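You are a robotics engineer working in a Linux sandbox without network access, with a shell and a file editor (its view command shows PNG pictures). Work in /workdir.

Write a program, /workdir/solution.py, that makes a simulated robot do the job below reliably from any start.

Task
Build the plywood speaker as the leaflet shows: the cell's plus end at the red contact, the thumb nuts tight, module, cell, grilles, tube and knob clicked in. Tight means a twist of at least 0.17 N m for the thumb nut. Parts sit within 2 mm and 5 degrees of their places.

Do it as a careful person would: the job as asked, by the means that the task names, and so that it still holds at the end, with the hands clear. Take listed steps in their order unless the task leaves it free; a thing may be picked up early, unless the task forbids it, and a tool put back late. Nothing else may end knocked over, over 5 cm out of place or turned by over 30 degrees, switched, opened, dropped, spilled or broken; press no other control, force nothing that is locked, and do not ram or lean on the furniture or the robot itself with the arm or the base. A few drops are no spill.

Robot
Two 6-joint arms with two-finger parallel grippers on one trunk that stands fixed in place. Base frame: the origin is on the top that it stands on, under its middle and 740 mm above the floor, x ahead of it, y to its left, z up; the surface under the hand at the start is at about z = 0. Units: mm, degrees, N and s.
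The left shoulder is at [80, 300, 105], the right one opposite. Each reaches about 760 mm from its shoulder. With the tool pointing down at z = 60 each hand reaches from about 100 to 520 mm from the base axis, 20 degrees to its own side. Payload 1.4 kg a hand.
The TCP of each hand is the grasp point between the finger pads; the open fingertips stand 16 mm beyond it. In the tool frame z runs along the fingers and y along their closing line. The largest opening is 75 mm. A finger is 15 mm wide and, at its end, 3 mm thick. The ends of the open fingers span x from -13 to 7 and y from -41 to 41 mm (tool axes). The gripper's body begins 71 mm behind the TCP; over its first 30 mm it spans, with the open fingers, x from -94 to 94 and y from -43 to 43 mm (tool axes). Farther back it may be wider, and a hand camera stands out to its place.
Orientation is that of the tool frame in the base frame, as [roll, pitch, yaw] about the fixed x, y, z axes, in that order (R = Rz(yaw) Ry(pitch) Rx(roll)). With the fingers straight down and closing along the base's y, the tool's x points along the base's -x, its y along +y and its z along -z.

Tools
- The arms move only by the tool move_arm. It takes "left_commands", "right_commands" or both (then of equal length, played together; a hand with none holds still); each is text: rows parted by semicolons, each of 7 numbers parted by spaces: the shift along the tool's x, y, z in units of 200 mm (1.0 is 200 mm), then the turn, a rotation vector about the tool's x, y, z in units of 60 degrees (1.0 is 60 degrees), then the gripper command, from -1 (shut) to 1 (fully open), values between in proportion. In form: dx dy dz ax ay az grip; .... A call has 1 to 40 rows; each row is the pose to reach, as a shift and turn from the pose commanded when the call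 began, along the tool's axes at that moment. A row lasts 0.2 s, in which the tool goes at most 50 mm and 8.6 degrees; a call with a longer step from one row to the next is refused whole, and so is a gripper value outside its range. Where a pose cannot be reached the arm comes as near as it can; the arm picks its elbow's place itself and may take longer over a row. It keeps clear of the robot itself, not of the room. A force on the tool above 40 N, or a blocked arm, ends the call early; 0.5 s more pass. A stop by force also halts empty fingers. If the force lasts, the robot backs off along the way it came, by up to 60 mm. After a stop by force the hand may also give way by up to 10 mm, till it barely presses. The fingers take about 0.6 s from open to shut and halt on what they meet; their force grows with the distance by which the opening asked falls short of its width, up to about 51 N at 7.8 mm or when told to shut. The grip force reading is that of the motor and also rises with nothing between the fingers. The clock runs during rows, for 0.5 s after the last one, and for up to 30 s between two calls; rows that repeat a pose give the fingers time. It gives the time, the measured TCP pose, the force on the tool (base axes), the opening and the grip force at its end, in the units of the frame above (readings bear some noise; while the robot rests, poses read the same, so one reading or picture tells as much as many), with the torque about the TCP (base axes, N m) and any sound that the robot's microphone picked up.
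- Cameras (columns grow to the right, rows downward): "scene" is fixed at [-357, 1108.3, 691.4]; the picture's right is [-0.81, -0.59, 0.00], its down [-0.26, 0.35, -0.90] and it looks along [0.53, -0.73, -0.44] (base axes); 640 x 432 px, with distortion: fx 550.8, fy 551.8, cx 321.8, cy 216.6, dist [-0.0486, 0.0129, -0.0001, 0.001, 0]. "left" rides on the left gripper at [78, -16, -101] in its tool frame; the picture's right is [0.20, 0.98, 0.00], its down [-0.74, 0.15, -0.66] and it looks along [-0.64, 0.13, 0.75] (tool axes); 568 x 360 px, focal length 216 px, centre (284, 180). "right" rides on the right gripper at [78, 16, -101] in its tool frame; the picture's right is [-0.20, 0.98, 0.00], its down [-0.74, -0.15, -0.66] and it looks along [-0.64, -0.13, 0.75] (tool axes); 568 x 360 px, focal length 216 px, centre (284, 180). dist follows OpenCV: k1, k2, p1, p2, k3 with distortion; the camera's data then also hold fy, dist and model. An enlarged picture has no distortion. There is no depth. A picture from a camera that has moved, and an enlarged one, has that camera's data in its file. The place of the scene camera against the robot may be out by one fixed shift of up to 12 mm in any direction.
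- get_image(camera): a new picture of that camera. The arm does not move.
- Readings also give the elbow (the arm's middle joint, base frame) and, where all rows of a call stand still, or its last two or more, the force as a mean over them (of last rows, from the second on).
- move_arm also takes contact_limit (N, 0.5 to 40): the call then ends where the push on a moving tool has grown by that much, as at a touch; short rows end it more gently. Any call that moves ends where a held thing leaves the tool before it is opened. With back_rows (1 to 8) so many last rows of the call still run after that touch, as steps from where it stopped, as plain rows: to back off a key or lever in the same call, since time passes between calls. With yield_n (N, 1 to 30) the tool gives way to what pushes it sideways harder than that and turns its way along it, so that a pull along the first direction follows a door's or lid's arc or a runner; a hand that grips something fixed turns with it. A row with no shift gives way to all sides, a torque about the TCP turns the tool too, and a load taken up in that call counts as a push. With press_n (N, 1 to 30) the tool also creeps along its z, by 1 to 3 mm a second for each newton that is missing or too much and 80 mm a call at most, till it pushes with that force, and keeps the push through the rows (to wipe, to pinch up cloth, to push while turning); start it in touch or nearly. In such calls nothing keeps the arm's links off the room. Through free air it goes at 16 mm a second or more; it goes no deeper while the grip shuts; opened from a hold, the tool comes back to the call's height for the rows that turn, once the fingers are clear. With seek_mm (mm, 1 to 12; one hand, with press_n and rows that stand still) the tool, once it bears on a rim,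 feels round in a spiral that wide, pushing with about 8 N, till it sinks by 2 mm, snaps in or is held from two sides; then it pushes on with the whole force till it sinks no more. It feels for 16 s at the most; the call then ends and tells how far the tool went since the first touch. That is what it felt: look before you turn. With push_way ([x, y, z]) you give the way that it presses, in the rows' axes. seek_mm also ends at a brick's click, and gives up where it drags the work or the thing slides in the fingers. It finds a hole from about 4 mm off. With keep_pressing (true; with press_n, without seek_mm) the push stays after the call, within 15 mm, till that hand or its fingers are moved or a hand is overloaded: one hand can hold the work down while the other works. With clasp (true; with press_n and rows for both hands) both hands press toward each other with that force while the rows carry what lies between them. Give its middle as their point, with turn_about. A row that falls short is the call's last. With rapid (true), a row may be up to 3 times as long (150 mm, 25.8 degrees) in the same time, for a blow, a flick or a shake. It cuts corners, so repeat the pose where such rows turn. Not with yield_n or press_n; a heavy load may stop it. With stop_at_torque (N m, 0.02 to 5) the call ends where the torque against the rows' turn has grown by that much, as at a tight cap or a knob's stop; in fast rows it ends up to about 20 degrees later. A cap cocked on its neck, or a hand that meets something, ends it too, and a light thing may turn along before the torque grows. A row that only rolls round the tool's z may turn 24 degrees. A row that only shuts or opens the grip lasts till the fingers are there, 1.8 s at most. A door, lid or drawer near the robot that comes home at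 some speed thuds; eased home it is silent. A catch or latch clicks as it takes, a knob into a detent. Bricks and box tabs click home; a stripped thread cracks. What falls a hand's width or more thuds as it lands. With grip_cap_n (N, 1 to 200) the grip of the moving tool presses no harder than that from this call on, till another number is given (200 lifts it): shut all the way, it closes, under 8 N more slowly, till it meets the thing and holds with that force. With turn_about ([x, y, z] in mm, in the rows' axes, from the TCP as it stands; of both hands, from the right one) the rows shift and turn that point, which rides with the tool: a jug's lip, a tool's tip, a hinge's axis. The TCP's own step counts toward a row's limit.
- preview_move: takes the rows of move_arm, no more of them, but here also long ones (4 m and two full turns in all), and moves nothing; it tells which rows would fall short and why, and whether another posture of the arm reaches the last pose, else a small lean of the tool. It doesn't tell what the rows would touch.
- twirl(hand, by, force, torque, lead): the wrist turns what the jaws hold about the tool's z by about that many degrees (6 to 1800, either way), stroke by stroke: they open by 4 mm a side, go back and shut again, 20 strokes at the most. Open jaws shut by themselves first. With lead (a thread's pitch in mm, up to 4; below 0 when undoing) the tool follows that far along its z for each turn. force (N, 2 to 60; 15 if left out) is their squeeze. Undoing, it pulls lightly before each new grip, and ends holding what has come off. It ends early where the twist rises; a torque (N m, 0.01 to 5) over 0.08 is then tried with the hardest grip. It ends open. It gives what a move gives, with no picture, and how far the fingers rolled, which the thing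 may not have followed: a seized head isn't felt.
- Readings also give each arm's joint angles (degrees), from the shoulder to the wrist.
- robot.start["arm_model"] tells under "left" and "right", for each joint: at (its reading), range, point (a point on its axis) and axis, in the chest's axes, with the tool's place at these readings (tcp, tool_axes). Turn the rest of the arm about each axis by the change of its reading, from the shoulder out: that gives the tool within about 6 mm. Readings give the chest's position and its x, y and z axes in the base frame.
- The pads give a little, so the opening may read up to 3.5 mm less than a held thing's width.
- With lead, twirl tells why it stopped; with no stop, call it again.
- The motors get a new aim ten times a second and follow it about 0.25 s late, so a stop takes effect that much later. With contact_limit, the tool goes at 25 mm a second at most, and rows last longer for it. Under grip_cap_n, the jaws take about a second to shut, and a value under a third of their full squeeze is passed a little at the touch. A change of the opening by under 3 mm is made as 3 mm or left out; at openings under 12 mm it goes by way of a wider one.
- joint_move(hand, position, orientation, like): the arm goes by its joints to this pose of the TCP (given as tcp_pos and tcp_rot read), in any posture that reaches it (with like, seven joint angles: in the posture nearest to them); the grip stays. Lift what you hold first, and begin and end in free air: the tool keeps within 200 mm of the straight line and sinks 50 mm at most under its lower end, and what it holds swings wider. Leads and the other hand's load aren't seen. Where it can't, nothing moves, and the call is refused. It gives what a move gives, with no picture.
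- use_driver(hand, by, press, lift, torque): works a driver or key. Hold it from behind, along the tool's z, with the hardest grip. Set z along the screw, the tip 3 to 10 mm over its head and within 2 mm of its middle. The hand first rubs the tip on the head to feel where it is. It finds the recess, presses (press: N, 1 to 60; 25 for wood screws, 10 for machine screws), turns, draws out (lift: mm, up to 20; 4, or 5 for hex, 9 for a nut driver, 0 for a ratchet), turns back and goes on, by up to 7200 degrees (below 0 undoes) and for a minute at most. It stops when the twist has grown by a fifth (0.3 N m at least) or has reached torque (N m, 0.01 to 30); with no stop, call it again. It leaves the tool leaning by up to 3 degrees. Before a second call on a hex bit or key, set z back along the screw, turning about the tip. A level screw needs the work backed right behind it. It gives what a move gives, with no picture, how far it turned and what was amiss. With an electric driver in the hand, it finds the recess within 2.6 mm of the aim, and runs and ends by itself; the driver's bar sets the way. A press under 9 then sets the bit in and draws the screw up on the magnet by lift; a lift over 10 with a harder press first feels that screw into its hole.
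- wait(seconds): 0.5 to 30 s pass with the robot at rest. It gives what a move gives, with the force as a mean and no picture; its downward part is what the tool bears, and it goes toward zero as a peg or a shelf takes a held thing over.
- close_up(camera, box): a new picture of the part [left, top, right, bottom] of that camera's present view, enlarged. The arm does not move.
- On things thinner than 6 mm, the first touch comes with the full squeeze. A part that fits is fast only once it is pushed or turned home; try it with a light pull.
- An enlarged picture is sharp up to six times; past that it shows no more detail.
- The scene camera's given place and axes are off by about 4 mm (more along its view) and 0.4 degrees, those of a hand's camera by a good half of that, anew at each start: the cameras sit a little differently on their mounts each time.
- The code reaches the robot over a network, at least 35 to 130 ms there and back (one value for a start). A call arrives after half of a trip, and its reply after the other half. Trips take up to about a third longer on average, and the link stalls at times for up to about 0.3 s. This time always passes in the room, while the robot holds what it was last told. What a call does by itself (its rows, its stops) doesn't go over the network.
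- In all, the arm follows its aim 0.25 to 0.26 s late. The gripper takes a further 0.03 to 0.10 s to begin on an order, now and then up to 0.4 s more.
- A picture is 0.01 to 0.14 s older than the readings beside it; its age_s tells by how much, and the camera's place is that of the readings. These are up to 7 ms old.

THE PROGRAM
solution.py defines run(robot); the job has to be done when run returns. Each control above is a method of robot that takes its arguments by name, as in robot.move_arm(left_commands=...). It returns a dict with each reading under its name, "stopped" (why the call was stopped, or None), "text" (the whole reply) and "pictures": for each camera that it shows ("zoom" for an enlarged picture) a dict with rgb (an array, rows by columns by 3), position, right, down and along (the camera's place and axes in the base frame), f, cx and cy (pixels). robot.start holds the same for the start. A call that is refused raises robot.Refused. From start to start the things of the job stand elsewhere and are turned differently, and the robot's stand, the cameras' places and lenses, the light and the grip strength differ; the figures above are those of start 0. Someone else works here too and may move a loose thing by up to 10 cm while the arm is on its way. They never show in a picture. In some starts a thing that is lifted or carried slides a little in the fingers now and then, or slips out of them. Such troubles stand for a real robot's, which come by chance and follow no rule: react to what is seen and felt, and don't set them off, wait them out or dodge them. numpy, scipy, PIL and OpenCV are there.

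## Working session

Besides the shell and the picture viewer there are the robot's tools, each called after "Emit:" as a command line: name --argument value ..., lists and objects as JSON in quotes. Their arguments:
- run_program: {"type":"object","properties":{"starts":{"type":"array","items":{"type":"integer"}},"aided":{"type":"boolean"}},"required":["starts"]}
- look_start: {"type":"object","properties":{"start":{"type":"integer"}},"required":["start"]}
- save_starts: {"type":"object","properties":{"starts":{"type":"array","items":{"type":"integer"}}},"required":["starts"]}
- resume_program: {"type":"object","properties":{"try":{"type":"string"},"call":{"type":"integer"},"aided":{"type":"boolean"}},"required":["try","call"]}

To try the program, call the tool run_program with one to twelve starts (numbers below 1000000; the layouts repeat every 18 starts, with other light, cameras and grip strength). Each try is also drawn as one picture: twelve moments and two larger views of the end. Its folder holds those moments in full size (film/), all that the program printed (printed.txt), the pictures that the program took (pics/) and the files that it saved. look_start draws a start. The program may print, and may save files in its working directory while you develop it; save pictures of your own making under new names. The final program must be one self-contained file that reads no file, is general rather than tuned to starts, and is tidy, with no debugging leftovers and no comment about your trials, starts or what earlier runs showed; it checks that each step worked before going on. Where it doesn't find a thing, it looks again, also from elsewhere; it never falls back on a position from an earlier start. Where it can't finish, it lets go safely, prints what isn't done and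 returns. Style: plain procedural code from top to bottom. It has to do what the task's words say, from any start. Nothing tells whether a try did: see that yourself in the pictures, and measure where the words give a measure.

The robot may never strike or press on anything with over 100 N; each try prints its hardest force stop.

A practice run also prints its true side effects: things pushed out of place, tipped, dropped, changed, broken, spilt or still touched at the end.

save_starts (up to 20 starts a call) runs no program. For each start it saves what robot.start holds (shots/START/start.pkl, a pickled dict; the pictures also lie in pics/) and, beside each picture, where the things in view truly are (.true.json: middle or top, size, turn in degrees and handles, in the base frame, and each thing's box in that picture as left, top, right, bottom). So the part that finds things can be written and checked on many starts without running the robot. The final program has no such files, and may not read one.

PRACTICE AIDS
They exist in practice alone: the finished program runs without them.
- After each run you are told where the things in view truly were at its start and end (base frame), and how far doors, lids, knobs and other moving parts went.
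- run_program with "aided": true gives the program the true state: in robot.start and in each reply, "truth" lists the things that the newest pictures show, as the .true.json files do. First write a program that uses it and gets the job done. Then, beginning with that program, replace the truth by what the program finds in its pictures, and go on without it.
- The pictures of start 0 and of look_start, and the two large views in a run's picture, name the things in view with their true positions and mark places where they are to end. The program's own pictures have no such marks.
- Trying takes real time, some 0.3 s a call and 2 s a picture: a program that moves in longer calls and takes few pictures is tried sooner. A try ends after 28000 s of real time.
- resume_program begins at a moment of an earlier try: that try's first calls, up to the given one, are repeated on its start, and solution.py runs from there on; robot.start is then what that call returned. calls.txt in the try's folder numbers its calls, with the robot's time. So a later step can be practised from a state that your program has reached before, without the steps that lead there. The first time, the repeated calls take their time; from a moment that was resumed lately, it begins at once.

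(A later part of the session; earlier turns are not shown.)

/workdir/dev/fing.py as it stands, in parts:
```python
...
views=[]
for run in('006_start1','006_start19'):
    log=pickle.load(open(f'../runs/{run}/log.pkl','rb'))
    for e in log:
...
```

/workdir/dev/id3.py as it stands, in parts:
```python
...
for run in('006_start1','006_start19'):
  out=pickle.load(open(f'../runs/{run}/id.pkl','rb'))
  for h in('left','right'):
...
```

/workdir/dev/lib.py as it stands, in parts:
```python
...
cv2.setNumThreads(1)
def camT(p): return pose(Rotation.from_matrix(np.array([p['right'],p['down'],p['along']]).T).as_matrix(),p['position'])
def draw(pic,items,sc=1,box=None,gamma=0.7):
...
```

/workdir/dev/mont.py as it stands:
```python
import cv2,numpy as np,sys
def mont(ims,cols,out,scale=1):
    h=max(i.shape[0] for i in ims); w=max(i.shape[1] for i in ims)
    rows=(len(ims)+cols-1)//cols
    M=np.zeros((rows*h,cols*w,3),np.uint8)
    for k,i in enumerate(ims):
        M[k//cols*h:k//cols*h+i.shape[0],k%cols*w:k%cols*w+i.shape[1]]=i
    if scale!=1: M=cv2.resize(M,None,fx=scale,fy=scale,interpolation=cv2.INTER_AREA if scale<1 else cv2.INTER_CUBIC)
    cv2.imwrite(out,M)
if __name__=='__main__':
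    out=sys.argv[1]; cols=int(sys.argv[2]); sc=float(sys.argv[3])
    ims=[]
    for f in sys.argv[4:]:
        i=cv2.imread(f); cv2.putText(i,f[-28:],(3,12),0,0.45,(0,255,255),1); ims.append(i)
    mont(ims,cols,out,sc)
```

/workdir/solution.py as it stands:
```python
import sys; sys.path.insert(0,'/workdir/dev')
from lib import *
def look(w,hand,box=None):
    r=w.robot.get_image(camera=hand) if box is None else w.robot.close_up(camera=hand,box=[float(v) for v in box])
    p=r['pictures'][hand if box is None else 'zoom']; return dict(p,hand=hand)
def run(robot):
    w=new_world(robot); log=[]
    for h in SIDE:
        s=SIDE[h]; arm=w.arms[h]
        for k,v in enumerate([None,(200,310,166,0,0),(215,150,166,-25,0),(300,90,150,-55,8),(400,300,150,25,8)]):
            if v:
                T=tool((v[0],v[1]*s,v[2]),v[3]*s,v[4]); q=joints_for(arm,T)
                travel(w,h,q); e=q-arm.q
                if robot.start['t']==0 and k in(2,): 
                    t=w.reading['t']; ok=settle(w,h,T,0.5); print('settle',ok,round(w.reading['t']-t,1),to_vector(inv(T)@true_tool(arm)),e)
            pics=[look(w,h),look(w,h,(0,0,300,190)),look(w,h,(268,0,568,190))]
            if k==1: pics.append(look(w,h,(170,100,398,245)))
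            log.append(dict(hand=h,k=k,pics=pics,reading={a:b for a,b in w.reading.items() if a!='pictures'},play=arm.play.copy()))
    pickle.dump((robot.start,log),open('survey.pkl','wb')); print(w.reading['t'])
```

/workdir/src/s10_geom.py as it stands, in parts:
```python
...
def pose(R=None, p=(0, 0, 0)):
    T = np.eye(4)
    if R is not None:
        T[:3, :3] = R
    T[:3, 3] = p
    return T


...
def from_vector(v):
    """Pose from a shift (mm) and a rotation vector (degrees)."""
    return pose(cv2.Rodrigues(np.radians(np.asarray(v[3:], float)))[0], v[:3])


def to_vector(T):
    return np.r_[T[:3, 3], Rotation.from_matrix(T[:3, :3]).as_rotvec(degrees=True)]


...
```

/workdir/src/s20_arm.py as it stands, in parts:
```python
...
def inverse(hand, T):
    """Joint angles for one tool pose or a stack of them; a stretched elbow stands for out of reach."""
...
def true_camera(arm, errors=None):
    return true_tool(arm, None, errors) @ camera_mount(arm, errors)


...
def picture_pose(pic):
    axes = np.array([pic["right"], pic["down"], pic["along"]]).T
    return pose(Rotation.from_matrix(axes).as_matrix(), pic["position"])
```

View /workdir/v/a.png

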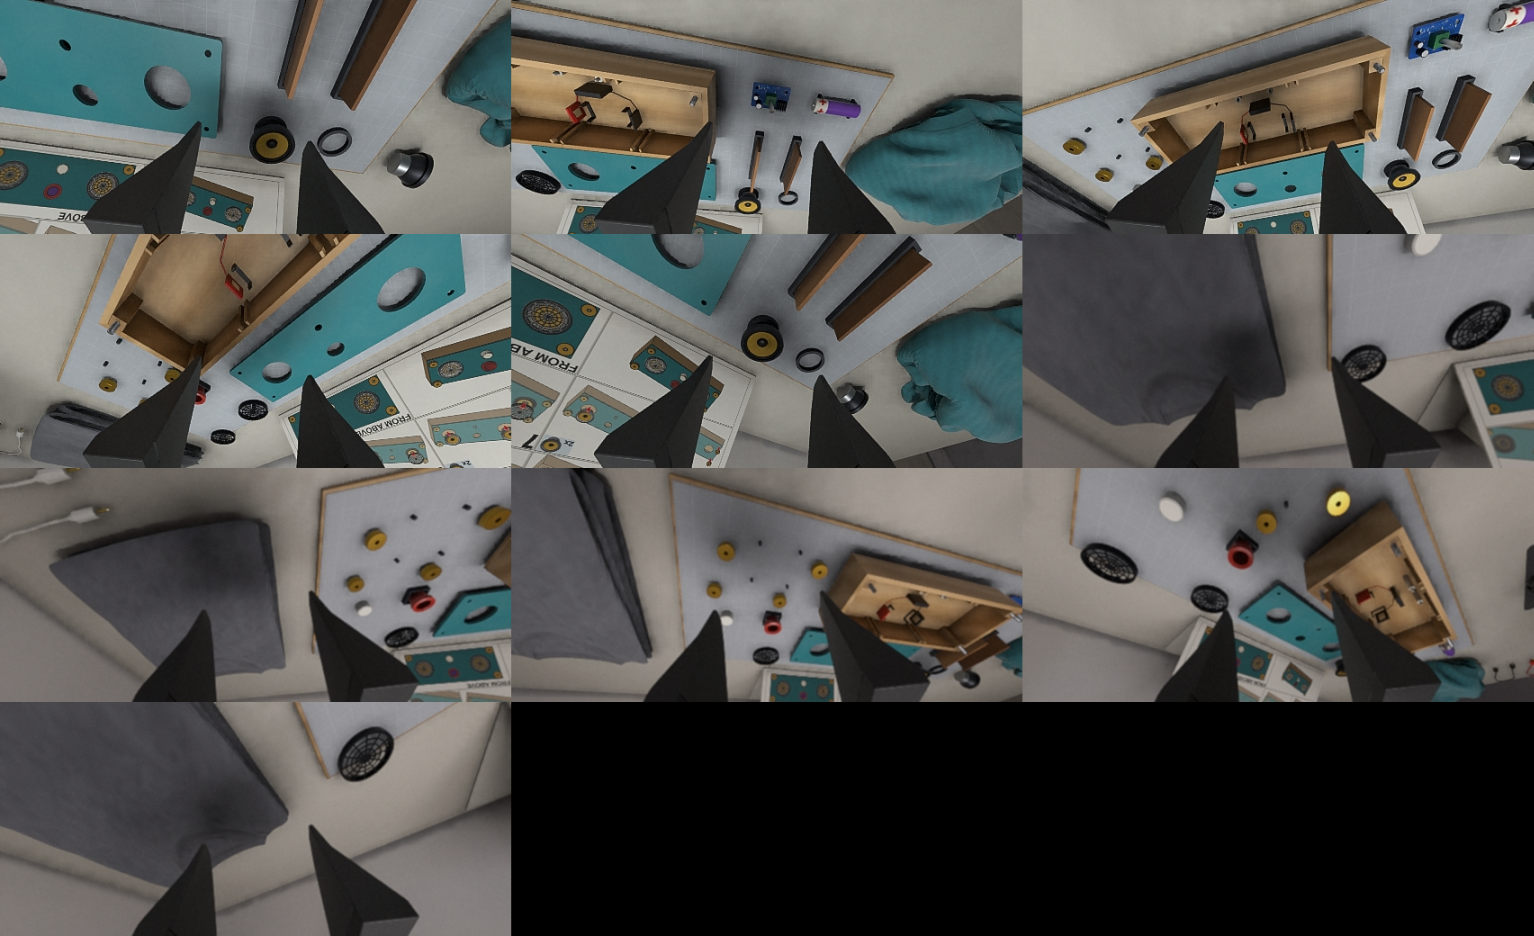

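```bash
cd /workdir/dev && python3 - <<'E'
from lib import *
from scipy.optimize import least_squares
C=pose(rz(-90),[210,-27,72])
for run in('006_start1','006_start19'):
  log=[e for e in pickle.load(open(f'../runs/{run}/log.pkl','rb')) if e['tag']!='grip']; out=pickle.load(open(f'../runs/{run}/id.pkl','rb'))
  for h in SIDE:
    O=[(o,e) for o,e in zip(out,log) if o['h']==h and o['share']>0.46]; X=from_vector(np.mean([to_vector(o['X']) for o,e in O],0))
    qs={'tcp':[o['q'] for o,e in O],'pic':[inverse(h,picture_pose(e['pic'])@inv(X)) for o,e in O],'joint':[o['qr'] for o,e in O]}
    print('tcp-pic',np.std(np.subtract(qs['tcp'],qs['pic']),0).round(3),'joint-pic',np.std(np.subtract(qs['joint'],qs['pic']),0).round(3),'joint-tcp',np.std(np.subtract(qs['joint'],qs['tcp']),0).round(3))
    for name in('tcp','pic'):
        def errs(v):
            x=np.r_[v,np.zeros(6)]; E=[]
            for (o,e),q in zip(O,qs[name]):
                arm=SimpleNamespace(hand=h,q=q,play=np.clip((o['qc']-q)/0.3,-1,1),errors=x,mount=X); E.append(to_vector(inv(o['T'])@inv(true_camera(arm))@C))
            return np.array(E)
        Ls=[np.linalg.cholesky(inv(inv(o['info'])*2+np.diag([.05,.05,.05,.003,.003,.003]))).T for o,e in O]
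        s=least_squares(lambda v:np.r_[np.concatenate([L@e for L,e in zip(Ls,errs(v))]),v/4],ERROR_MEAN[:35],loss='cauchy',f_scale=2,max_nfev=8)
        print(run,h,name,len(O),round(s.cost,1),np.median(np.abs(errs(s.x)),0))
print(log[3]['pic']['position'].tolist(),log[3]['pic']['right'].tolist())
E
```

```text
tcp-pic [0.04 0.05 0.07 0.06 0.05 0.08] joint-pic [0.04 0.04 0.06 0.06 0.04 0.07] joint-tcp [0.03 0.04 0.05 0.05 0.04 0.05]
006_start1 left tcp 64 1502.7 [1.43 1.26 0.74 0.48 0.09 1.86]
006_start1 left pic 64 1952.6 [3.15 5.13 0.76 0.39 0.18 1.93]
tcp-pic [0.05 0.06 0.08 0.06 0.05 0.11] joint-pic [0.06 0.06 0.06 0.05 0.04 0.11] joint-tcp [0.05 0.04 0.05 0.04 0.04 0.05]
006_start1 right tcp 68 834.9 [0.5  0.25 3.18 0.33 0.08 0.11]
006_start1 right pic 68 628.5 [0.54 0.44 0.47 1.17 0.12 0.05]
tcp-pic [0.03 0.06 0.09 0.06 0.06 0.11] joint-pic [0.04 0.06 0.07 0.05 0.05 0.11] joint-tcp [0.04 0.05 0.07 0.05 0.04 0.05]
006_start19 left tcp 67 524.8 [0.32 0.41 0.76 0.13 0.1  0.11]
006_start19 left pic 67 545.4 [0.21 0.41 0.19 0.1  0.07 0.21]
tcp-pic [0.04 0.07 0.1  0.06 0.05 0.1 ] joint-pic [0.04 0.07 0.09 0.05 0.05 0.1 ] joint-tcp [0.04 0.05 0.06 0.06 0.04 0.05]
006_start19 right tcp 68 276.9 [0.18 0.36 0.21 0.12 0.05 0.08]
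006_start19 right pic 68 327.6 [0.29 0.37 0.21 0.29 0.09 0.06]
[241.0, 50.0, 215.1] [0.9855, 0.1532, -0.0724]
```

```bash
cd /workdir && sed -i "s/(400,300,150,25,8)\]/(390,330,150,25,8) if s>0 else (380,200,150,0,8)]/; /if robot.start\['t'\]==0/,+1d" solution.py && cat solution.py | sed -n 6,20p
```

```text
def run(robot):
    w=new_world(robot); log=[]
    for h in SIDE:
        s=SIDE[h]; arm=w.arms[h]
        for k,v in enumerate([None,(200,310,166,0,0),(215,150,166,-25,0),(300,90,150,-55,8),(390,330,150,25,8) if s>0 else (380,200,150,0,8)]):
            if v:
                T=tool((v[0],v[1]*s,v[2]),v[3]*s,v[4]); q=joints_for(arm,T)
                travel(w,h,q); e=q-arm.q
            pics=[look(w,h),look(w,h,(0,0,300,190)),look(w,h,(268,0,568,190))]
            if k==1: pics.append(look(w,h,(170,100,398,245)))
            log.append(dict(hand=h,k=k,pics=pics,reading={a:b for a,b in w.reading.items() if a!='pictures'},play=arm.play.copy()))
    pickle.dump((robot.start,log),open('survey.pkl','wb')); print(w.reading['t'])
```

Emit:
run_program --starts '[1,2,3,5,6,7,12,13,16,17]'

```text
start 1: the program ran to its end; ended at 32 s after 42 calls; force stops 0; side effects: none; picture: runs/011_start1/film.png
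truly, at the start (base frame, mm): speaker cabinet middle [210.0, -27.0, 49.0], turned -90.0 degrees; speaker front panel middle [360.0, -27.0, 24.0], turned -90.0 degrees; partition middle [290.0, 173.0, 34.0], turned -90.0 degrees; loudspeaker driver middle [398.0, 173.0, 28.0], turned -90.0 degrees; partition middle [290.0, 233.0, 34.0], turned -90.0 degrees; loudspeaker driver middle [438.0, 286.0, 28.0], turned -133.0 degrees; amplifier module middle [180.0, 178.0, 39.0], turned -90.0 degrees; rechargeable cell middle [143.0, 279.0, 20.0], turned 110.0 degrees; thumb nut middle [178.0, -190.0, 19.0], turned 67.0 degrees; thumb nut middle [230.0, -227.0, 19.0], turned -90.0 degrees; thumb nut middle [146.0, -265.0, 19.0], turned 126.0 degrees; thumb nut middle [212.0, -279.0, 19.0], turned -180.0 degrees; grille middle [390.0, -232.0, 16.0], turned -90.0 degrees; grille middle [416.0, -345.0, 16.0], turned 65.0 degrees; bass tube middle [300.0, -232.0, 26.0], turned -90.0 degrees; round knob middle [300.0, -302.0, 19.0], turned -90.0 degrees
truly, at the end (base frame, mm): speaker cabinet middle [210.0, -27.0, 49.0], turned -90.0 degrees; speaker front panel middle [360.0, -27.0, 24.0], turned -90.0 degrees; partition middle [290.0, 173.0, 34.0], turned -90.0 degrees; loudspeaker driver middle [398.0, 173.0, 28.0], turned -90.0 degrees; partition middle [290.0, 233.0, 34.0], turned -90.0 degrees; loudspeaker driver middle [438.0, 286.0, 28.0], turned -133.0 degrees; amplifier module middle [180.0, 178.0, 39.0], turned -90.0 degrees; rechargeable cell middle [143.0, 279.0, 20.0], turned 110.0 degrees; thumb nut middle [178.0, -190.0, 19.0], turned 67.0 degrees; thumb nut middle [230.0, -227.0, 19.0], turned -90.0 degrees; thumb nut middle [146.0, -265.0, 19.0],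 turned 126.0 degrees; thumb nut middle [212.0, -279.0, 19.0], turned -180.0 degrees; grille middle [390.0, -232.0, 16.0], turned -90.0 degrees; grille middle [416.0, -345.0, 16.0], turned 65.0 degrees; bass tube middle [300.0, -232.0, 26.0], turned -90.0 degrees; round knob middle [300.0, -302.0, 19.0], turned -90.0 degrees
31.2

start 2: the program ran to its end; ended at 29 s after 42 calls; force stops 0; side effects: none; picture: runs/011_start2/film.png
truly, at the start (base frame, mm): speaker cabinet middle [210.0, 23.0, 49.0], turned -90.0 degrees; speaker front panel middle [360.0, 23.0, 24.0], turned -90.0 degrees; partition middle [290.0, 223.0, 34.0], turned -90.0 degrees; loudspeaker driver middle [398.0, 223.0, 28.0], turned -90.0 degrees; partition middle [290.0, 283.0, 34.0], turned -90.0 degrees; loudspeaker driver middle [405.0, 419.0, 20.0], turned -179.0 degrees; amplifier module middle [180.0, 228.0, 39.0], turned -90.0 degrees; rechargeable cell middle [180.0, 318.0, 22.0], turned -90.0 degrees; thumb nut middle [148.0, -193.0, 19.0], turned 126.0 degrees; thumb nut middle [226.0, -154.0, 19.0], turned -113.0 degrees; thumb nut middle [144.0, -236.0, 19.0], turned -80.0 degrees; thumb nut middle [199.0, -236.0, 19.0], turned 50.0 degrees; grille middle [390.0, -182.0, 16.0], turned -90.0 degrees; grille middle [371.0, -270.0, 16.0], turned -171.0 degrees; bass tube middle [319.0, -207.0, 26.0], turned 2.0 degrees; round knob middle [300.0, -252.0, 19.0], turned -90.0 degrees
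truly, at the end (base frame, mm): speaker cabinet middle [210.0, 23.0, 49.0], turned -90.0 degrees; speaker front panel middle [360.0, 23.0, 24.0], turned -90.0 degrees; partition middle [290.0, 223.0, 34.0], turned -90.0 degrees; loudspeaker driver middle [398.0, 223.0, 28.0], turned -90.0 degrees; partition middle [290.0, 283.0, 34.0], turned -90.0 degrees; loudspeaker driver middle [405.0, 419.0, 20.0], turned -179.0 degrees; amplifier module middle [180.0, 228.0, 39.0], turned -90.0 degrees; rechargeable cell middle [180.0, 318.0, 22.0], turned -90.0 degrees; thumb nut middle [148.0, -193.0, 19.0], turned 126.0 degrees; thumb nut middle [226.0, -154.0, 19.0], turned -113.0 degrees; thumb nut middle [144.0, -236.0, 19.0], turned -80.0 degrees; thumb nut middle [199.0, -236.0, 19.0], turned 50.0 degrees; grille middle [390.0, -182.0, 16.0], turned -90.0 degrees; grille middle [371.0, -270.0, 16.0], turned -171.0 degrees; bass tube middle [319.0, -207.0, 26.0], turned 2.0 degrees; round knob middle [300.0, -252.0, 19.0], turned -90.0 degrees
28.4

start 3: the program ran to its end; ended at 30 s after 42 calls; force stops 0; side effects: none; picture: runs/011_start3/film.png
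truly, at the start (base frame, mm): speaker cabinet middle [260.0, -30.0, 49.0], turned -90.0 degrees; speaker front panel middle [410.0, -29.0, 24.0], turned -90.0 degrees; partition middle [340.0, 170.0, 34.0], turned -90.0 degrees; loudspeaker driver middle [448.0, 171.0, 28.0], turned -90.0 degrees; partition middle [339.0, 230.0, 34.0], turned -90.0 degrees; loudspeaker driver middle [488.0, 369.0, 21.0], turned 11.0 degrees; amplifier module middle [230.0, 175.0, 39.0], turned -90.0 degrees; rechargeable cell middle [191.0, 269.0, 20.0], turned 123.0 degrees; thumb nut middle [226.0, -230.0, 19.0], turned -90.0 degrees; thumb nut middle [281.0, -230.0, 19.0], turned -90.0 degrees; thumb nut middle [213.0, -324.0, 19.0], turned 78.0 degrees; thumb nut middle [290.0, -336.0, 19.0], turned -94.0 degrees; grille middle [437.0, -212.0, 16.0], turned 81.0 degrees; grille middle [508.0, -358.0, 14.0], turned -137.0 degrees; bass tube middle [351.0, -235.0, 26.0], turned -90.0 degrees; round knob middle [352.0, -305.0, 19.0], turned -90.0 degrees
truly, at the end (base frame, mm): speaker cabinet middle [260.0, -30.0, 49.0], turned -90.0 degrees; speaker front panel middle [410.0, -29.0, 24.0], turned -90.0 degrees; partition middle [340.0, 170.0, 34.0], turned -90.0 degrees; loudspeaker driver middle [448.0, 171.0, 28.0], turned -90.0 degrees; partition middle [339.0, 230.0, 34.0], turned -90.0 degrees; loudspeaker driver middle [488.0, 369.0, 21.0], turned 11.0 degrees; amplifier module middle [230.0, 175.0, 39.0], turned -90.0 degrees; rechargeable cell middle [191.0, 269.0, 20.0], turned 123.0 degrees; thumb nut middle [226.0, -230.0, 19.0], turned -90.0 degrees; thumb nut middle [281.0, -230.0, 19.0], turned -90.0 degrees; thumb nut middle [213.0, -324.0, 19.0], turned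 78.0 degrees; thumb nut middle [290.0, -336.0, 19.0], turned -94.0 degrees; grille middle [437.0, -212.0, 16.0], turned 81.0 degrees; grille middle [508.0, -358.0, 14.0], turned -137.0 degrees; bass tube middle [351.0, -235.0, 26.0], turned -90.0 degrees; round knob middle [352.0, -305.0, 19.0], turned -90.0 degrees
29.4

start 5: the program ran to its end; ended at 30 s after 42 calls; force stops 0; side effects: none; picture: runs/011_start5/film.png
truly, at the start (base frame, mm): speaker cabinet middle [206.0, 70.0, 44.0], turned 47.0 degrees; speaker front panel middle [410.0, 73.0, 24.0], turned -90.0 degrees; partition middle [340.0, 273.0, 34.0], turned -90.0 degrees; loudspeaker driver middle [448.0, 273.0, 28.0], turned -90.0 degrees; partition middle [340.0, 333.0, 34.0], turned -90.0 degrees; loudspeaker driver middle [474.0, 420.0, 28.0], turned 172.0 degrees; amplifier module middle [230.0, 278.0, 39.0], turned -90.0 degrees; rechargeable cell middle [230.0, 368.0, 22.0], turned -90.0 degrees; thumb nut middle [196.0, -105.0, 19.0], turned 159.0 degrees; thumb nut middle [264.0, -104.0, 19.0], turned -6.0 degrees; thumb nut middle [242.0, -165.0, 19.0], turned 92.0 degrees; thumb nut middle [273.0, -216.0, 19.0], turned 127.0 degrees; grille middle [440.0, -132.0, 16.0], turned -90.0 degrees; grille middle [469.0, -239.0, 16.0], turned 14.0 degrees; bass tube middle [350.0, -132.0, 26.0], turned -90.0 degrees; round knob middle [360.0, -216.0, 19.0], turned 43.0 degrees
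truly, at the end (base frame, mm): speaker cabinet middle [206.0, 70.0, 44.0], turned 47.0 degrees; speaker front panel middle [410.0, 73.0, 24.0], turned -90.0 degrees; partition middle [340.0, 273.0, 34.0], turned -90.0 degrees; loudspeaker driver middle [448.0, 273.0, 28.0], turned -90.0 degrees; partition middle [340.0, 333.0, 34.0], turned -90.0 degrees; loudspeaker driver middle [474.0, 420.0, 28.0], turned 172.0 degrees; amplifier module middle [230.0, 278.0, 39.0], turned -90.0 degrees; rechargeable cell middle [230.0, 368.0, 22.0], turned -90.0 degrees; thumb nut middle [196.0, -105.0, 19.0], turned 159.0 degrees; thumb nut middle [264.0, -104.0, 19.0], turned -6.0 degrees; thumb nut middle [242.0, -165.0, 19.0], turned 92.0 degrees; thumb nut middle [273.0, -216.0, 19.0], turned 127.0 degrees; grille middle [440.0, -132.0, 16.0], turned -90.0 degrees; grille middle [469.0, -239.0, 16.0], turned 14.0 degrees; bass tube middle [350.0, -132.0, 26.0], turned -90.0 degrees; round knob middle [360.0, -216.0, 19.0], turned 43.0 degrees
30.0

start 6: the program ran to its end; ended at 30 s after 42 calls; force stops 0; side effects: none; picture: runs/011_start6/film.png
truly, at the start (base frame, mm): speaker cabinet middle [223.0, -81.0, 49.0], turned -67.0 degrees; speaker front panel middle [410.0, -77.0, 24.0], turned -90.0 degrees; partition middle [340.0, 123.0, 34.0], turned -90.0 degrees; loudspeaker driver middle [448.0, 123.0, 28.0], turned -90.0 degrees; partition middle [340.0, 183.0, 34.0], turned -90.0 degrees; loudspeaker driver middle [533.0, 280.0, 20.0], turned 115.0 degrees; amplifier module middle [230.0, 128.0, 39.0], turned -90.0 degrees; rechargeable cell middle [227.0, 230.0, 20.0], turned -177.0 degrees; thumb nut middle [225.0, -277.0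, 19.0], turned -90.0 degrees; thumb nut middle [307.0, -286.0, 19.0], turned 178.0 degrees; thumb nut middle [200.0, -324.0, 19.0], turned -30.0 degrees; thumb nut middle [265.0, -365.0, 19.0], turned -57.0 degrees; grille middle [440.0, -282.0, 16.0], turned -90.0 degrees; grille middle [444.0, -399.0, 16.0], turned 56.0 degrees; bass tube middle [350.0, -282.0, 26.0], turned -90.0 degrees; round knob middle [346.0, -392.0, 19.0], turned -113.0 degrees
truly, at the end (base frame, mm): speaker cabinet middle [223.0, -81.0, 49.0], turned -67.0 degrees; speaker front panel middle [410.0, -77.0, 24.0], turned -90.0 degrees; partition middle [340.0, 123.0, 34.0], turned -90.0 degrees; loudspeaker driver middle [448.0, 123.0, 28.0], turned -90.0 degrees; partition middle [340.0, 183.0, 34.0], turned -90.0 degrees; loudspeaker driver middle [533.0, 280.0, 20.0], turned 115.0 degrees; amplifier module middle [230.0, 128.0, 39.0], turned -90.0 degrees; rechargeable cell middle [227.0, 230.0, 20.0], turned -177.0 degrees; thumb nut middle [225.0, -277.0, 19.0], turned -90.0 degrees; thumb nut middle [307.0, -286.0, 19.0], turned 178.0 degrees; thumb nut middle [200.0, -324.0, 19.0], turned -30.0 degrees; thumb nut middle [265.0, -365.0, 19.0], turned -57.0 degrees; grille middle [440.0, -282.0, 16.0], turned -90.0 degrees; grille middle [444.0, -399.0, 16.0], turned 56.0 degrees; bass tube middle [350.0, -282.0, 26.0], turned -90.0 degrees; round knob middle [346.0, -392.0, 19.0], turned -113.0 degrees
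30.1

start 7: the program ran to its end; ended at 33 s after 42 calls; force stops 0; side effects: none; picture: runs/011_start7/film.png
truly, at the start (base frame, mm): speaker cabinet middle [223.0, -5.0, 49.0], turned 100.0 degrees; speaker front panel middle [410.0, -27.0, 24.0], turned -90.0 degrees; partition middle [340.0, 173.0, 34.0], turned -90.0 degrees; loudspeaker driver middle [448.0, 173.0, 28.0], turned -90.0 degrees; partition middle [340.0, 233.0, 34.0], turned -90.0 degrees; loudspeaker driver middle [421.0, 291.0, 28.0], turned 51.0 degrees; rechargeable cell middle [192.0, 262.0, 20.0], turned -64.0 degrees; thumb nut middle [216.0, -218.0, 19.0], turned -56.0 degrees; thumb nut middle [296.0, -213.0, 19.0], turned -60.0 degrees; thumb nut middle [212.0, -344.0, 19.0], turned 84.0 degrees; thumb nut middle [248.0, -298.0, 19.0], turned -40.0 degrees; grille middle [440.0, -232.0, 16.0], turned -90.0 degrees; grille middle [507.0, -333.0, 14.0], turned -144.0 degrees; bass tube middle [350.0, -232.0, 26.0], turned -90.0 degrees; round knob middle [350.0, -302.0, 19.0], turned -90.0 degrees; teal t-shirt middle [294.0, 487.0, 36.0], its own corners (two of the hem, then the upper outer ends) [[239.0, 442.0, 1.0], [276.0, 558.0, 1.0], [217.0, 487.0, 4.0], [318.0, 407.0, 1.0]], the middle of its top edge [253.0, 407.0, 22.0], 14% lying open
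truly, at the end (base frame, mm): speaker cabinet middle [223.0, -5.0, 49.0], turned 100.0 degrees; speaker front panel middle [410.0, -27.0, 24.0], turned -90.0 degrees; partition middle [340.0, 173.0, 34.0], turned -90.0 degrees; loudspeaker driver middle [448.0, 173.0, 28.0], turned -90.0 degrees; partition middle [340.0, 233.0, 34.0], turned -90.0 degrees; loudspeaker driver middle [421.0, 291.0, 28.0], turned 51.0 degrees; amplifier module middle [230.0, 178.0, 39.0], turned -90.0 degrees; rechargeable cell middle [192.0, 262.0, 20.0], turned -64.0 degrees; thumb nut middle [216.0, -218.0, 19.0], turned -56.0 degrees; thumb nut middle [296.0, -213.0, 19.0], turned -60.0 degrees; thumb nut middle [212.0, -344.0, 19.0], turned 84.0 degrees; thumb nut middle [248.0, -298.0, 19.0], turned -40.0 degrees; grille middle [440.0, -232.0, 16.0], turned -90.0 degrees; grille middle [507.0, -333.0, 14.0], turned -144.0 degrees; bass tube middle [350.0, -232.0, 26.0], turned -90.0 degrees; round knob middle [350.0, -302.0, 19.0], turned -90.0 degrees
32.1

start 12: the program ran to its end; ended at 29 s after 42 calls; force stops 0; side effects: none; picture: runs/011_start12/film.png
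truly, at the start (base frame, mm): speaker cabinet middle [198.0, 36.0, 44.0], turned -129.0 degrees; speaker front panel middle [410.0, 23.0, 24.0], turned -90.0 degrees; partition middle [340.0, 223.0, 34.0], turned -90.0 degrees; loudspeaker driver middle [448.0, 223.0, 28.0], turned -90.0 degrees; partition middle [340.0, 283.0, 34.0], turned -90.0 degrees; loudspeaker driver middle [540.0, 371.0, 20.0], turned 71.0 degrees; rechargeable cell middle [231.0, 357.0, 20.0], turned 0.0 degrees; thumb nut middle [198.0, -167.0, 19.0], turned -20.0 degrees; thumb nut middle [316.0, -141.0, 19.0], turned 105.0 degrees; thumb nut middle [191.0, -217.0, 19.0], turned -16.0 degrees; thumb nut middle [280.0, -232.0, 19.0], turned -90.0 degrees; grille middle [440.0, -182.0, 16.0], turned -90.0 degrees; grille middle [467.0, -270.0, 16.0], turned -3.0 degrees; bass tube middle [350.0, -182.0, 26.0], turned -90.0 degrees; round knob middle [350.0, -252.0, 19.0], turned -90.0 degrees; folded grey t-shirt middle [364.0, -541.0, 29.0], turned -89.0 degrees
truly, at the end (base frame, mm): speaker cabinet middle [198.0, 36.0, 44.0], turned -129.0 degrees; speaker front panel middle [410.0, 23.0, 24.0], turned -90.0 degrees; partition middle [340.0, 223.0, 34.0], turned -90.0 degrees; loudspeaker driver middle [448.0, 223.0, 28.0], turned -90.0 degrees; partition middle [340.0, 283.0, 34.0], turned -90.0 degrees; loudspeaker driver middle [540.0, 371.0, 20.0], turned 71.0 degrees; amplifier module middle [230.0, 228.0, 39.0], turned -90.0 degrees; rechargeable cell middle [231.0, 357.0, 20.0], turned 0.0 degrees; thumb nut middle [198.0, -167.0, 19.0], turned -20.0 degrees; thumb nut middle [316.0, -141.0, 19.0], turned 105.0 degrees; thumb nut middle [191.0, -217.0, 19.0], turned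 -16.0 degrees; thumb nut middle [280.0, -232.0, 19.0], turned -90.0 degrees; grille middle [440.0, -182.0, 16.0], turned -90.0 degrees; grille middle [467.0, -270.0, 16.0], turned -3.0 degrees; bass tube middle [350.0, -182.0, 26.0], turned -90.0 degrees; round knob middle [350.0, -252.0, 19.0], turned -90.0 degrees
29.1

start 13: the program ran to its end; ended at 30 s after 42 calls; force stops 0; side effects: none; picture: runs/011_start13/film.png
truly, at the start (base frame, mm): speaker cabinet middle [210.0, 23.0, 49.0], turned -90.0 degrees; speaker front panel middle [360.0, 23.0, 24.0], turned -90.0 degrees; partition middle [290.0, 223.0, 34.0], turned -90.0 degrees; loudspeaker driver middle [398.0, 223.0, 28.0], turned -90.0 degrees; partition middle [290.0, 283.0, 34.0], turned -90.0 degrees; loudspeaker driver middle [427.0, 399.0, 17.0], turned -160.0 degrees; amplifier module middle [180.0, 228.0, 39.0], turned -90.0 degrees; rechargeable cell middle [180.0, 318.0, 22.0], turned -90.0 degrees; thumb nut middle [170.0, -143.0, 19.0], turned -120.0 degrees; thumb nut middle [230.0, -177.0, 19.0], turned -90.0 degrees; thumb nut middle [207.0, -239.0, 19.0], turned -86.0 degrees; thumb nut middle [261.0, -271.0, 19.0], turned -33.0 degrees; grille middle [383.0, -195.0, 16.0], turned 90.0 degrees; grille middle [375.0, -304.0, 16.0], turned -162.0 degrees; bass tube middle [300.0, -182.0, 26.0], turned -90.0 degrees; round knob middle [300.0, -252.0, 19.0], turned -90.0 degrees
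truly, at the end (base frame, mm): speaker cabinet middle [210.0, 23.0, 49.0], turned -90.0 degrees; speaker front panel middle [360.0, 23.0, 24.0], turned -90.0 degrees; partition middle [290.0, 223.0, 34.0], turned -90.0 degrees; loudspeaker driver middle [398.0, 223.0, 28.0], turned -90.0 degrees; partition middle [290.0, 283.0, 34.0], turned -90.0 degrees; loudspeaker driver middle [427.0, 399.0, 17.0], turned -160.0 degrees; amplifier module middle [180.0, 228.0, 39.0], turned -90.0 degrees; rechargeable cell middle [180.0, 318.0, 22.0], turned -90.0 degrees; thumb nut middle [170.0, -143.0, 19.0], turned -120.0 degrees; thumb nut middle [230.0, -177.0, 19.0], turned -90.0 degrees; thumb nut middle [207.0, -239.0, 19.0], turned -86.0 degrees; thumb nut middle [261.0, -271.0, 19.0], turned -33.0 degrees; grille middle [383.0, -195.0, 16.0], turned 90.0 degrees; grille middle [375.0, -304.0, 16.0], turned -162.0 degrees; bass tube middle [300.0, -182.0, 26.0], turned -90.0 degrees; round knob middle [300.0, -252.0, 19.0], turned -90.0 degrees
29.4

start 16: the program ran to its end; ended at 31 s after 42 calls; force stops 0; side effects: none; picture: runs/011_start16/film.png
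truly, at the start (base frame, mm): speaker cabinet middle [203.0, -45.0, 44.0], turned 131.0 degrees; speaker front panel middle [410.0, -27.0, 24.0], turned -90.0 degrees; partition middle [340.0, 173.0, 34.0], turned -90.0 degrees; loudspeaker driver middle [448.0, 173.0, 28.0], turned -90.0 degrees; partition middle [340.0, 233.0, 34.0], turned -90.0 degrees; loudspeaker driver middle [494.0, 316.0, 28.0], turned -171.0 degrees; amplifier module middle [230.0, 178.0, 39.0], turned -90.0 degrees; rechargeable cell middle [230.0, 268.0, 22.0], turned -90.0 degrees; thumb nut middle [225.0, -227.0, 19.0], turned -90.0 degrees; thumb nut middle [280.0, -227.0, 19.0], turned -90.0 degrees; thumb nut middle [198.0, -264.0, 19.0], turned -75.0 degrees; thumb nut middle [311.0, -337.0, 19.0], turned -133.0 degrees; grille middle [480.0, -218.0, 16.0], turned 96.0 degrees; grille middle [440.0, -322.0, 16.0], turned -90.0 degrees; bass tube middle [350.0, -232.0, 26.0], turned -90.0 degrees; round knob middle [345.0, -285.0, 19.0], turned -10.0 degrees
truly, at the end (base frame, mm): speaker cabinet middle [203.0, -45.0, 44.0], turned 131.0 degrees; speaker front panel middle [410.0, -27.0, 24.0], turned -90.0 degrees; loudspeaker driver middle [448.0, 173.0, 28.0], turned -90.0 degrees; partition middle [340.0, 233.0, 34.0], turned -90.0 degrees; loudspeaker driver middle [494.0, 316.0, 28.0], turned -171.0 degrees; amplifier module middle [230.0, 178.0, 39.0], turned -90.0 degrees; rechargeable cell middle [230.0, 268.0, 22.0], turned -90.0 degrees; thumb nut middle [225.0, -227.0, 19.0], turned -90.0 degrees; thumb nut middle [280.0, -227.0, 19.0], turned -90.0 degrees; thumb nut middle [198.0, -264.0, 19.0], turned -75.0 degrees; thumb nut middle [311.0, -337.0, 19.0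], turned -133.0 degrees; grille middle [480.0, -218.0, 16.0], turned 96.0 degrees; grille middle [440.0, -322.0, 16.0], turned -90.0 degrees; bass tube middle [350.0, -232.0, 26.0], turned -90.0 degrees; round knob middle [345.0, -285.0, 19.0], turned -10.0 degrees; teal t-shirt middle [294.0, 487.0, 36.0], its own corners (two of the hem, then the upper outer ends) [[239.0, 442.0, 1.0], [276.0, 558.0, 1.0], [217.0, 487.0, 4.0], [318.0, 407.0, 1.0]], the middle of its top edge [253.0, 407.0, 22.0], 14% lying open
30.6

start 17: the program ran to its end; ended at 29 s after 42 calls; force stops 0; side effects: none; picture: runs/011_start17/film.png
truly, at the start (base frame, mm): speaker cabinet middle [157.0, -11.0, 49.0], turned -101.0 degrees; speaker front panel middle [360.0, 23.0, 24.0], turned -90.0 degrees; partition middle [290.0, 223.0, 34.0], turned -90.0 degrees; loudspeaker driver middle [398.0, 223.0, 28.0], turned -90.0 degrees; partition middle [290.0, 283.0, 34.0], turned -90.0 degrees; loudspeaker driver middle [398.0, 308.0, 28.0], turned -90.0 degrees; amplifier module middle [180.0, 228.0, 39.0], turned -90.0 degrees; rechargeable cell middle [180.0, 318.0, 22.0], turned -90.0 degrees; thumb nut middle [150.0, -193.0, 19.0], turned 127.0 degrees; thumb nut middle [230.0, -177.0, 19.0], turned -90.0 degrees; thumb nut middle [174.0, -248.0, 19.0], turned -123.0 degrees; thumb nut middle [230.0, -232.0, 19.0], turned -90.0 degrees; grille middle [390.0, -182.0, 16.0], turned -90.0 degrees; grille middle [428.0, -304.0, 16.0], turned 74.0 degrees; bass tube middle [300.0, -182.0, 26.0], turned -90.0 degrees; round knob middle [300.0, -252.0, 19.0], turned -90.0 degrees
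truly, at the end (base frame, mm): speaker cabinet middle [157.0, -11.0, 49.0], turned -101.0 degrees; speaker front panel middle [360.0, 23.0, 24.0], turned -90.0 degrees; partition middle [290.0, 223.0, 34.0], turned -90.0 degrees; loudspeaker driver middle [398.0, 223.0, 28.0], turned -90.0 degrees; partition middle [290.0, 283.0, 34.0], turned -90.0 degrees; loudspeaker driver middle [398.0, 308.0, 28.0], turned -90.0 degrees; amplifier module middle [180.0, 228.0, 39.0], turned -90.0 degrees; rechargeable cell middle [180.0, 318.0, 22.0], turned -90.0 degrees; thumb nut middle [150.0, -193.0, 19.0], turned 127.0 degrees; thumb nut middle [230.0, -177.0, 19.0], turned -90.0 degrees; thumb nut middle [174.0, -248.0, 19.0], turned -123.0 degrees; thumb nut middle [230.0, -232.0, 19.0], turned -90.0 degrees; grille middle [390.0, -182.0, 16.0], turned -90.0 degrees; grille middle [428.0, -304.0, 16.0], turned 74.0 degrees; bass tube middle [300.0, -182.0, 26.0], turned -90.0 degrees; round knob middle [300.0, -252.0, 19.0], turned -90.0 degrees
28.9
```

```bash
cd /workdir
cat > dev/truth.py <<'E'
import json,numpy as np
NAME={'speaker cabinet':'cabinet','speaker front panel':'panel','partition':'partition','loudspeaker driver':'driver','amplifier module':'module','rechargeable cell':'cell','thumb nut':'nut','grille':'grille','round knob':'knob','bass tube':'tube','project board':'board'}
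def truth(k):
    out=[]
    for c in('scene','left','right'):
        for t in json.load(open(f'/workdir/shots/{k%18}/pics/000_{c}.true.json'))['things']:
            if t['name'] in NAME and not any(o['kind']==NAME[t['name']] and np.abs(np.subtract(o['centre'],t['centre'])).max()<3 for o in out): out.append(dict(t,kind=NAME[t['name']]))
    return out
if __name__=='__main__':
    for k in range(18):
        T=truth(k); print(k,len(T),[(t['kind'],t['centre'],t['yaw'],t['tilt']) for t in T if t['tilt']>0])
E
cd dev && python3 truth.py && python3 - <<'E'
from lib import *
ims=[]
for k in (1,2,3,5,6,7,12,13,16,17):
    st,log=pickle.load(open(f'../runs/011_start{k}/survey.pkl','rb'))
    ims+=[log[1]['pics'][0]['rgb'][:230,40:528,::-1],log[7]['pics'][0]['rgb'][:230,:488,::-1]]
mont(ims,4,'../v/a.png',0.8)
E
```

```text
0 14 [('driver', [466.0, 523.0, 21.0], 174.0, 69)]
1 16 []
2 16 [('driver', [405.0, 419.0, 20.0], -179.0, 70)]
3 16 [('driver', [488.0, 369.0, 21.0], 11.0, 69), ('grille', [508.0, -358.0, 14.0], -137.0, 19)]
4 16 []
5 16 [('cabinet', [206.0, 70.0, 44.0], 47.0, 3)]
6 16 [('driver', [533.0, 280.0, 20.0], 115.0, 68)]
7 15 [('grille', [507.0, -333.0, 14.0], -144.0, 18)]
8 15 [('grille', [453.0, -285.0, 15.0], -89.0, 21)]
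9 14 [('cell', [243.0, 372.0, 21.0], -121.0, 2)]
10 15 []
11 15 [('cell', [248.0, 265.0, 21.0], -52.0, 2)]
12 15 [('cabinet', [198.0, 36.0, 44.0], -129.0, 3), ('driver', [540.0, 371.0, 20.0], 71.0, 68)]
13 16 []
14 16 []
15 14 [('grille', [459.0, -299.0, 13.0], -130.0, 17)]
16 16 [('cabinet', [203.0, -45.0, 44.0], 131.0, 3)]
17 16 []
```

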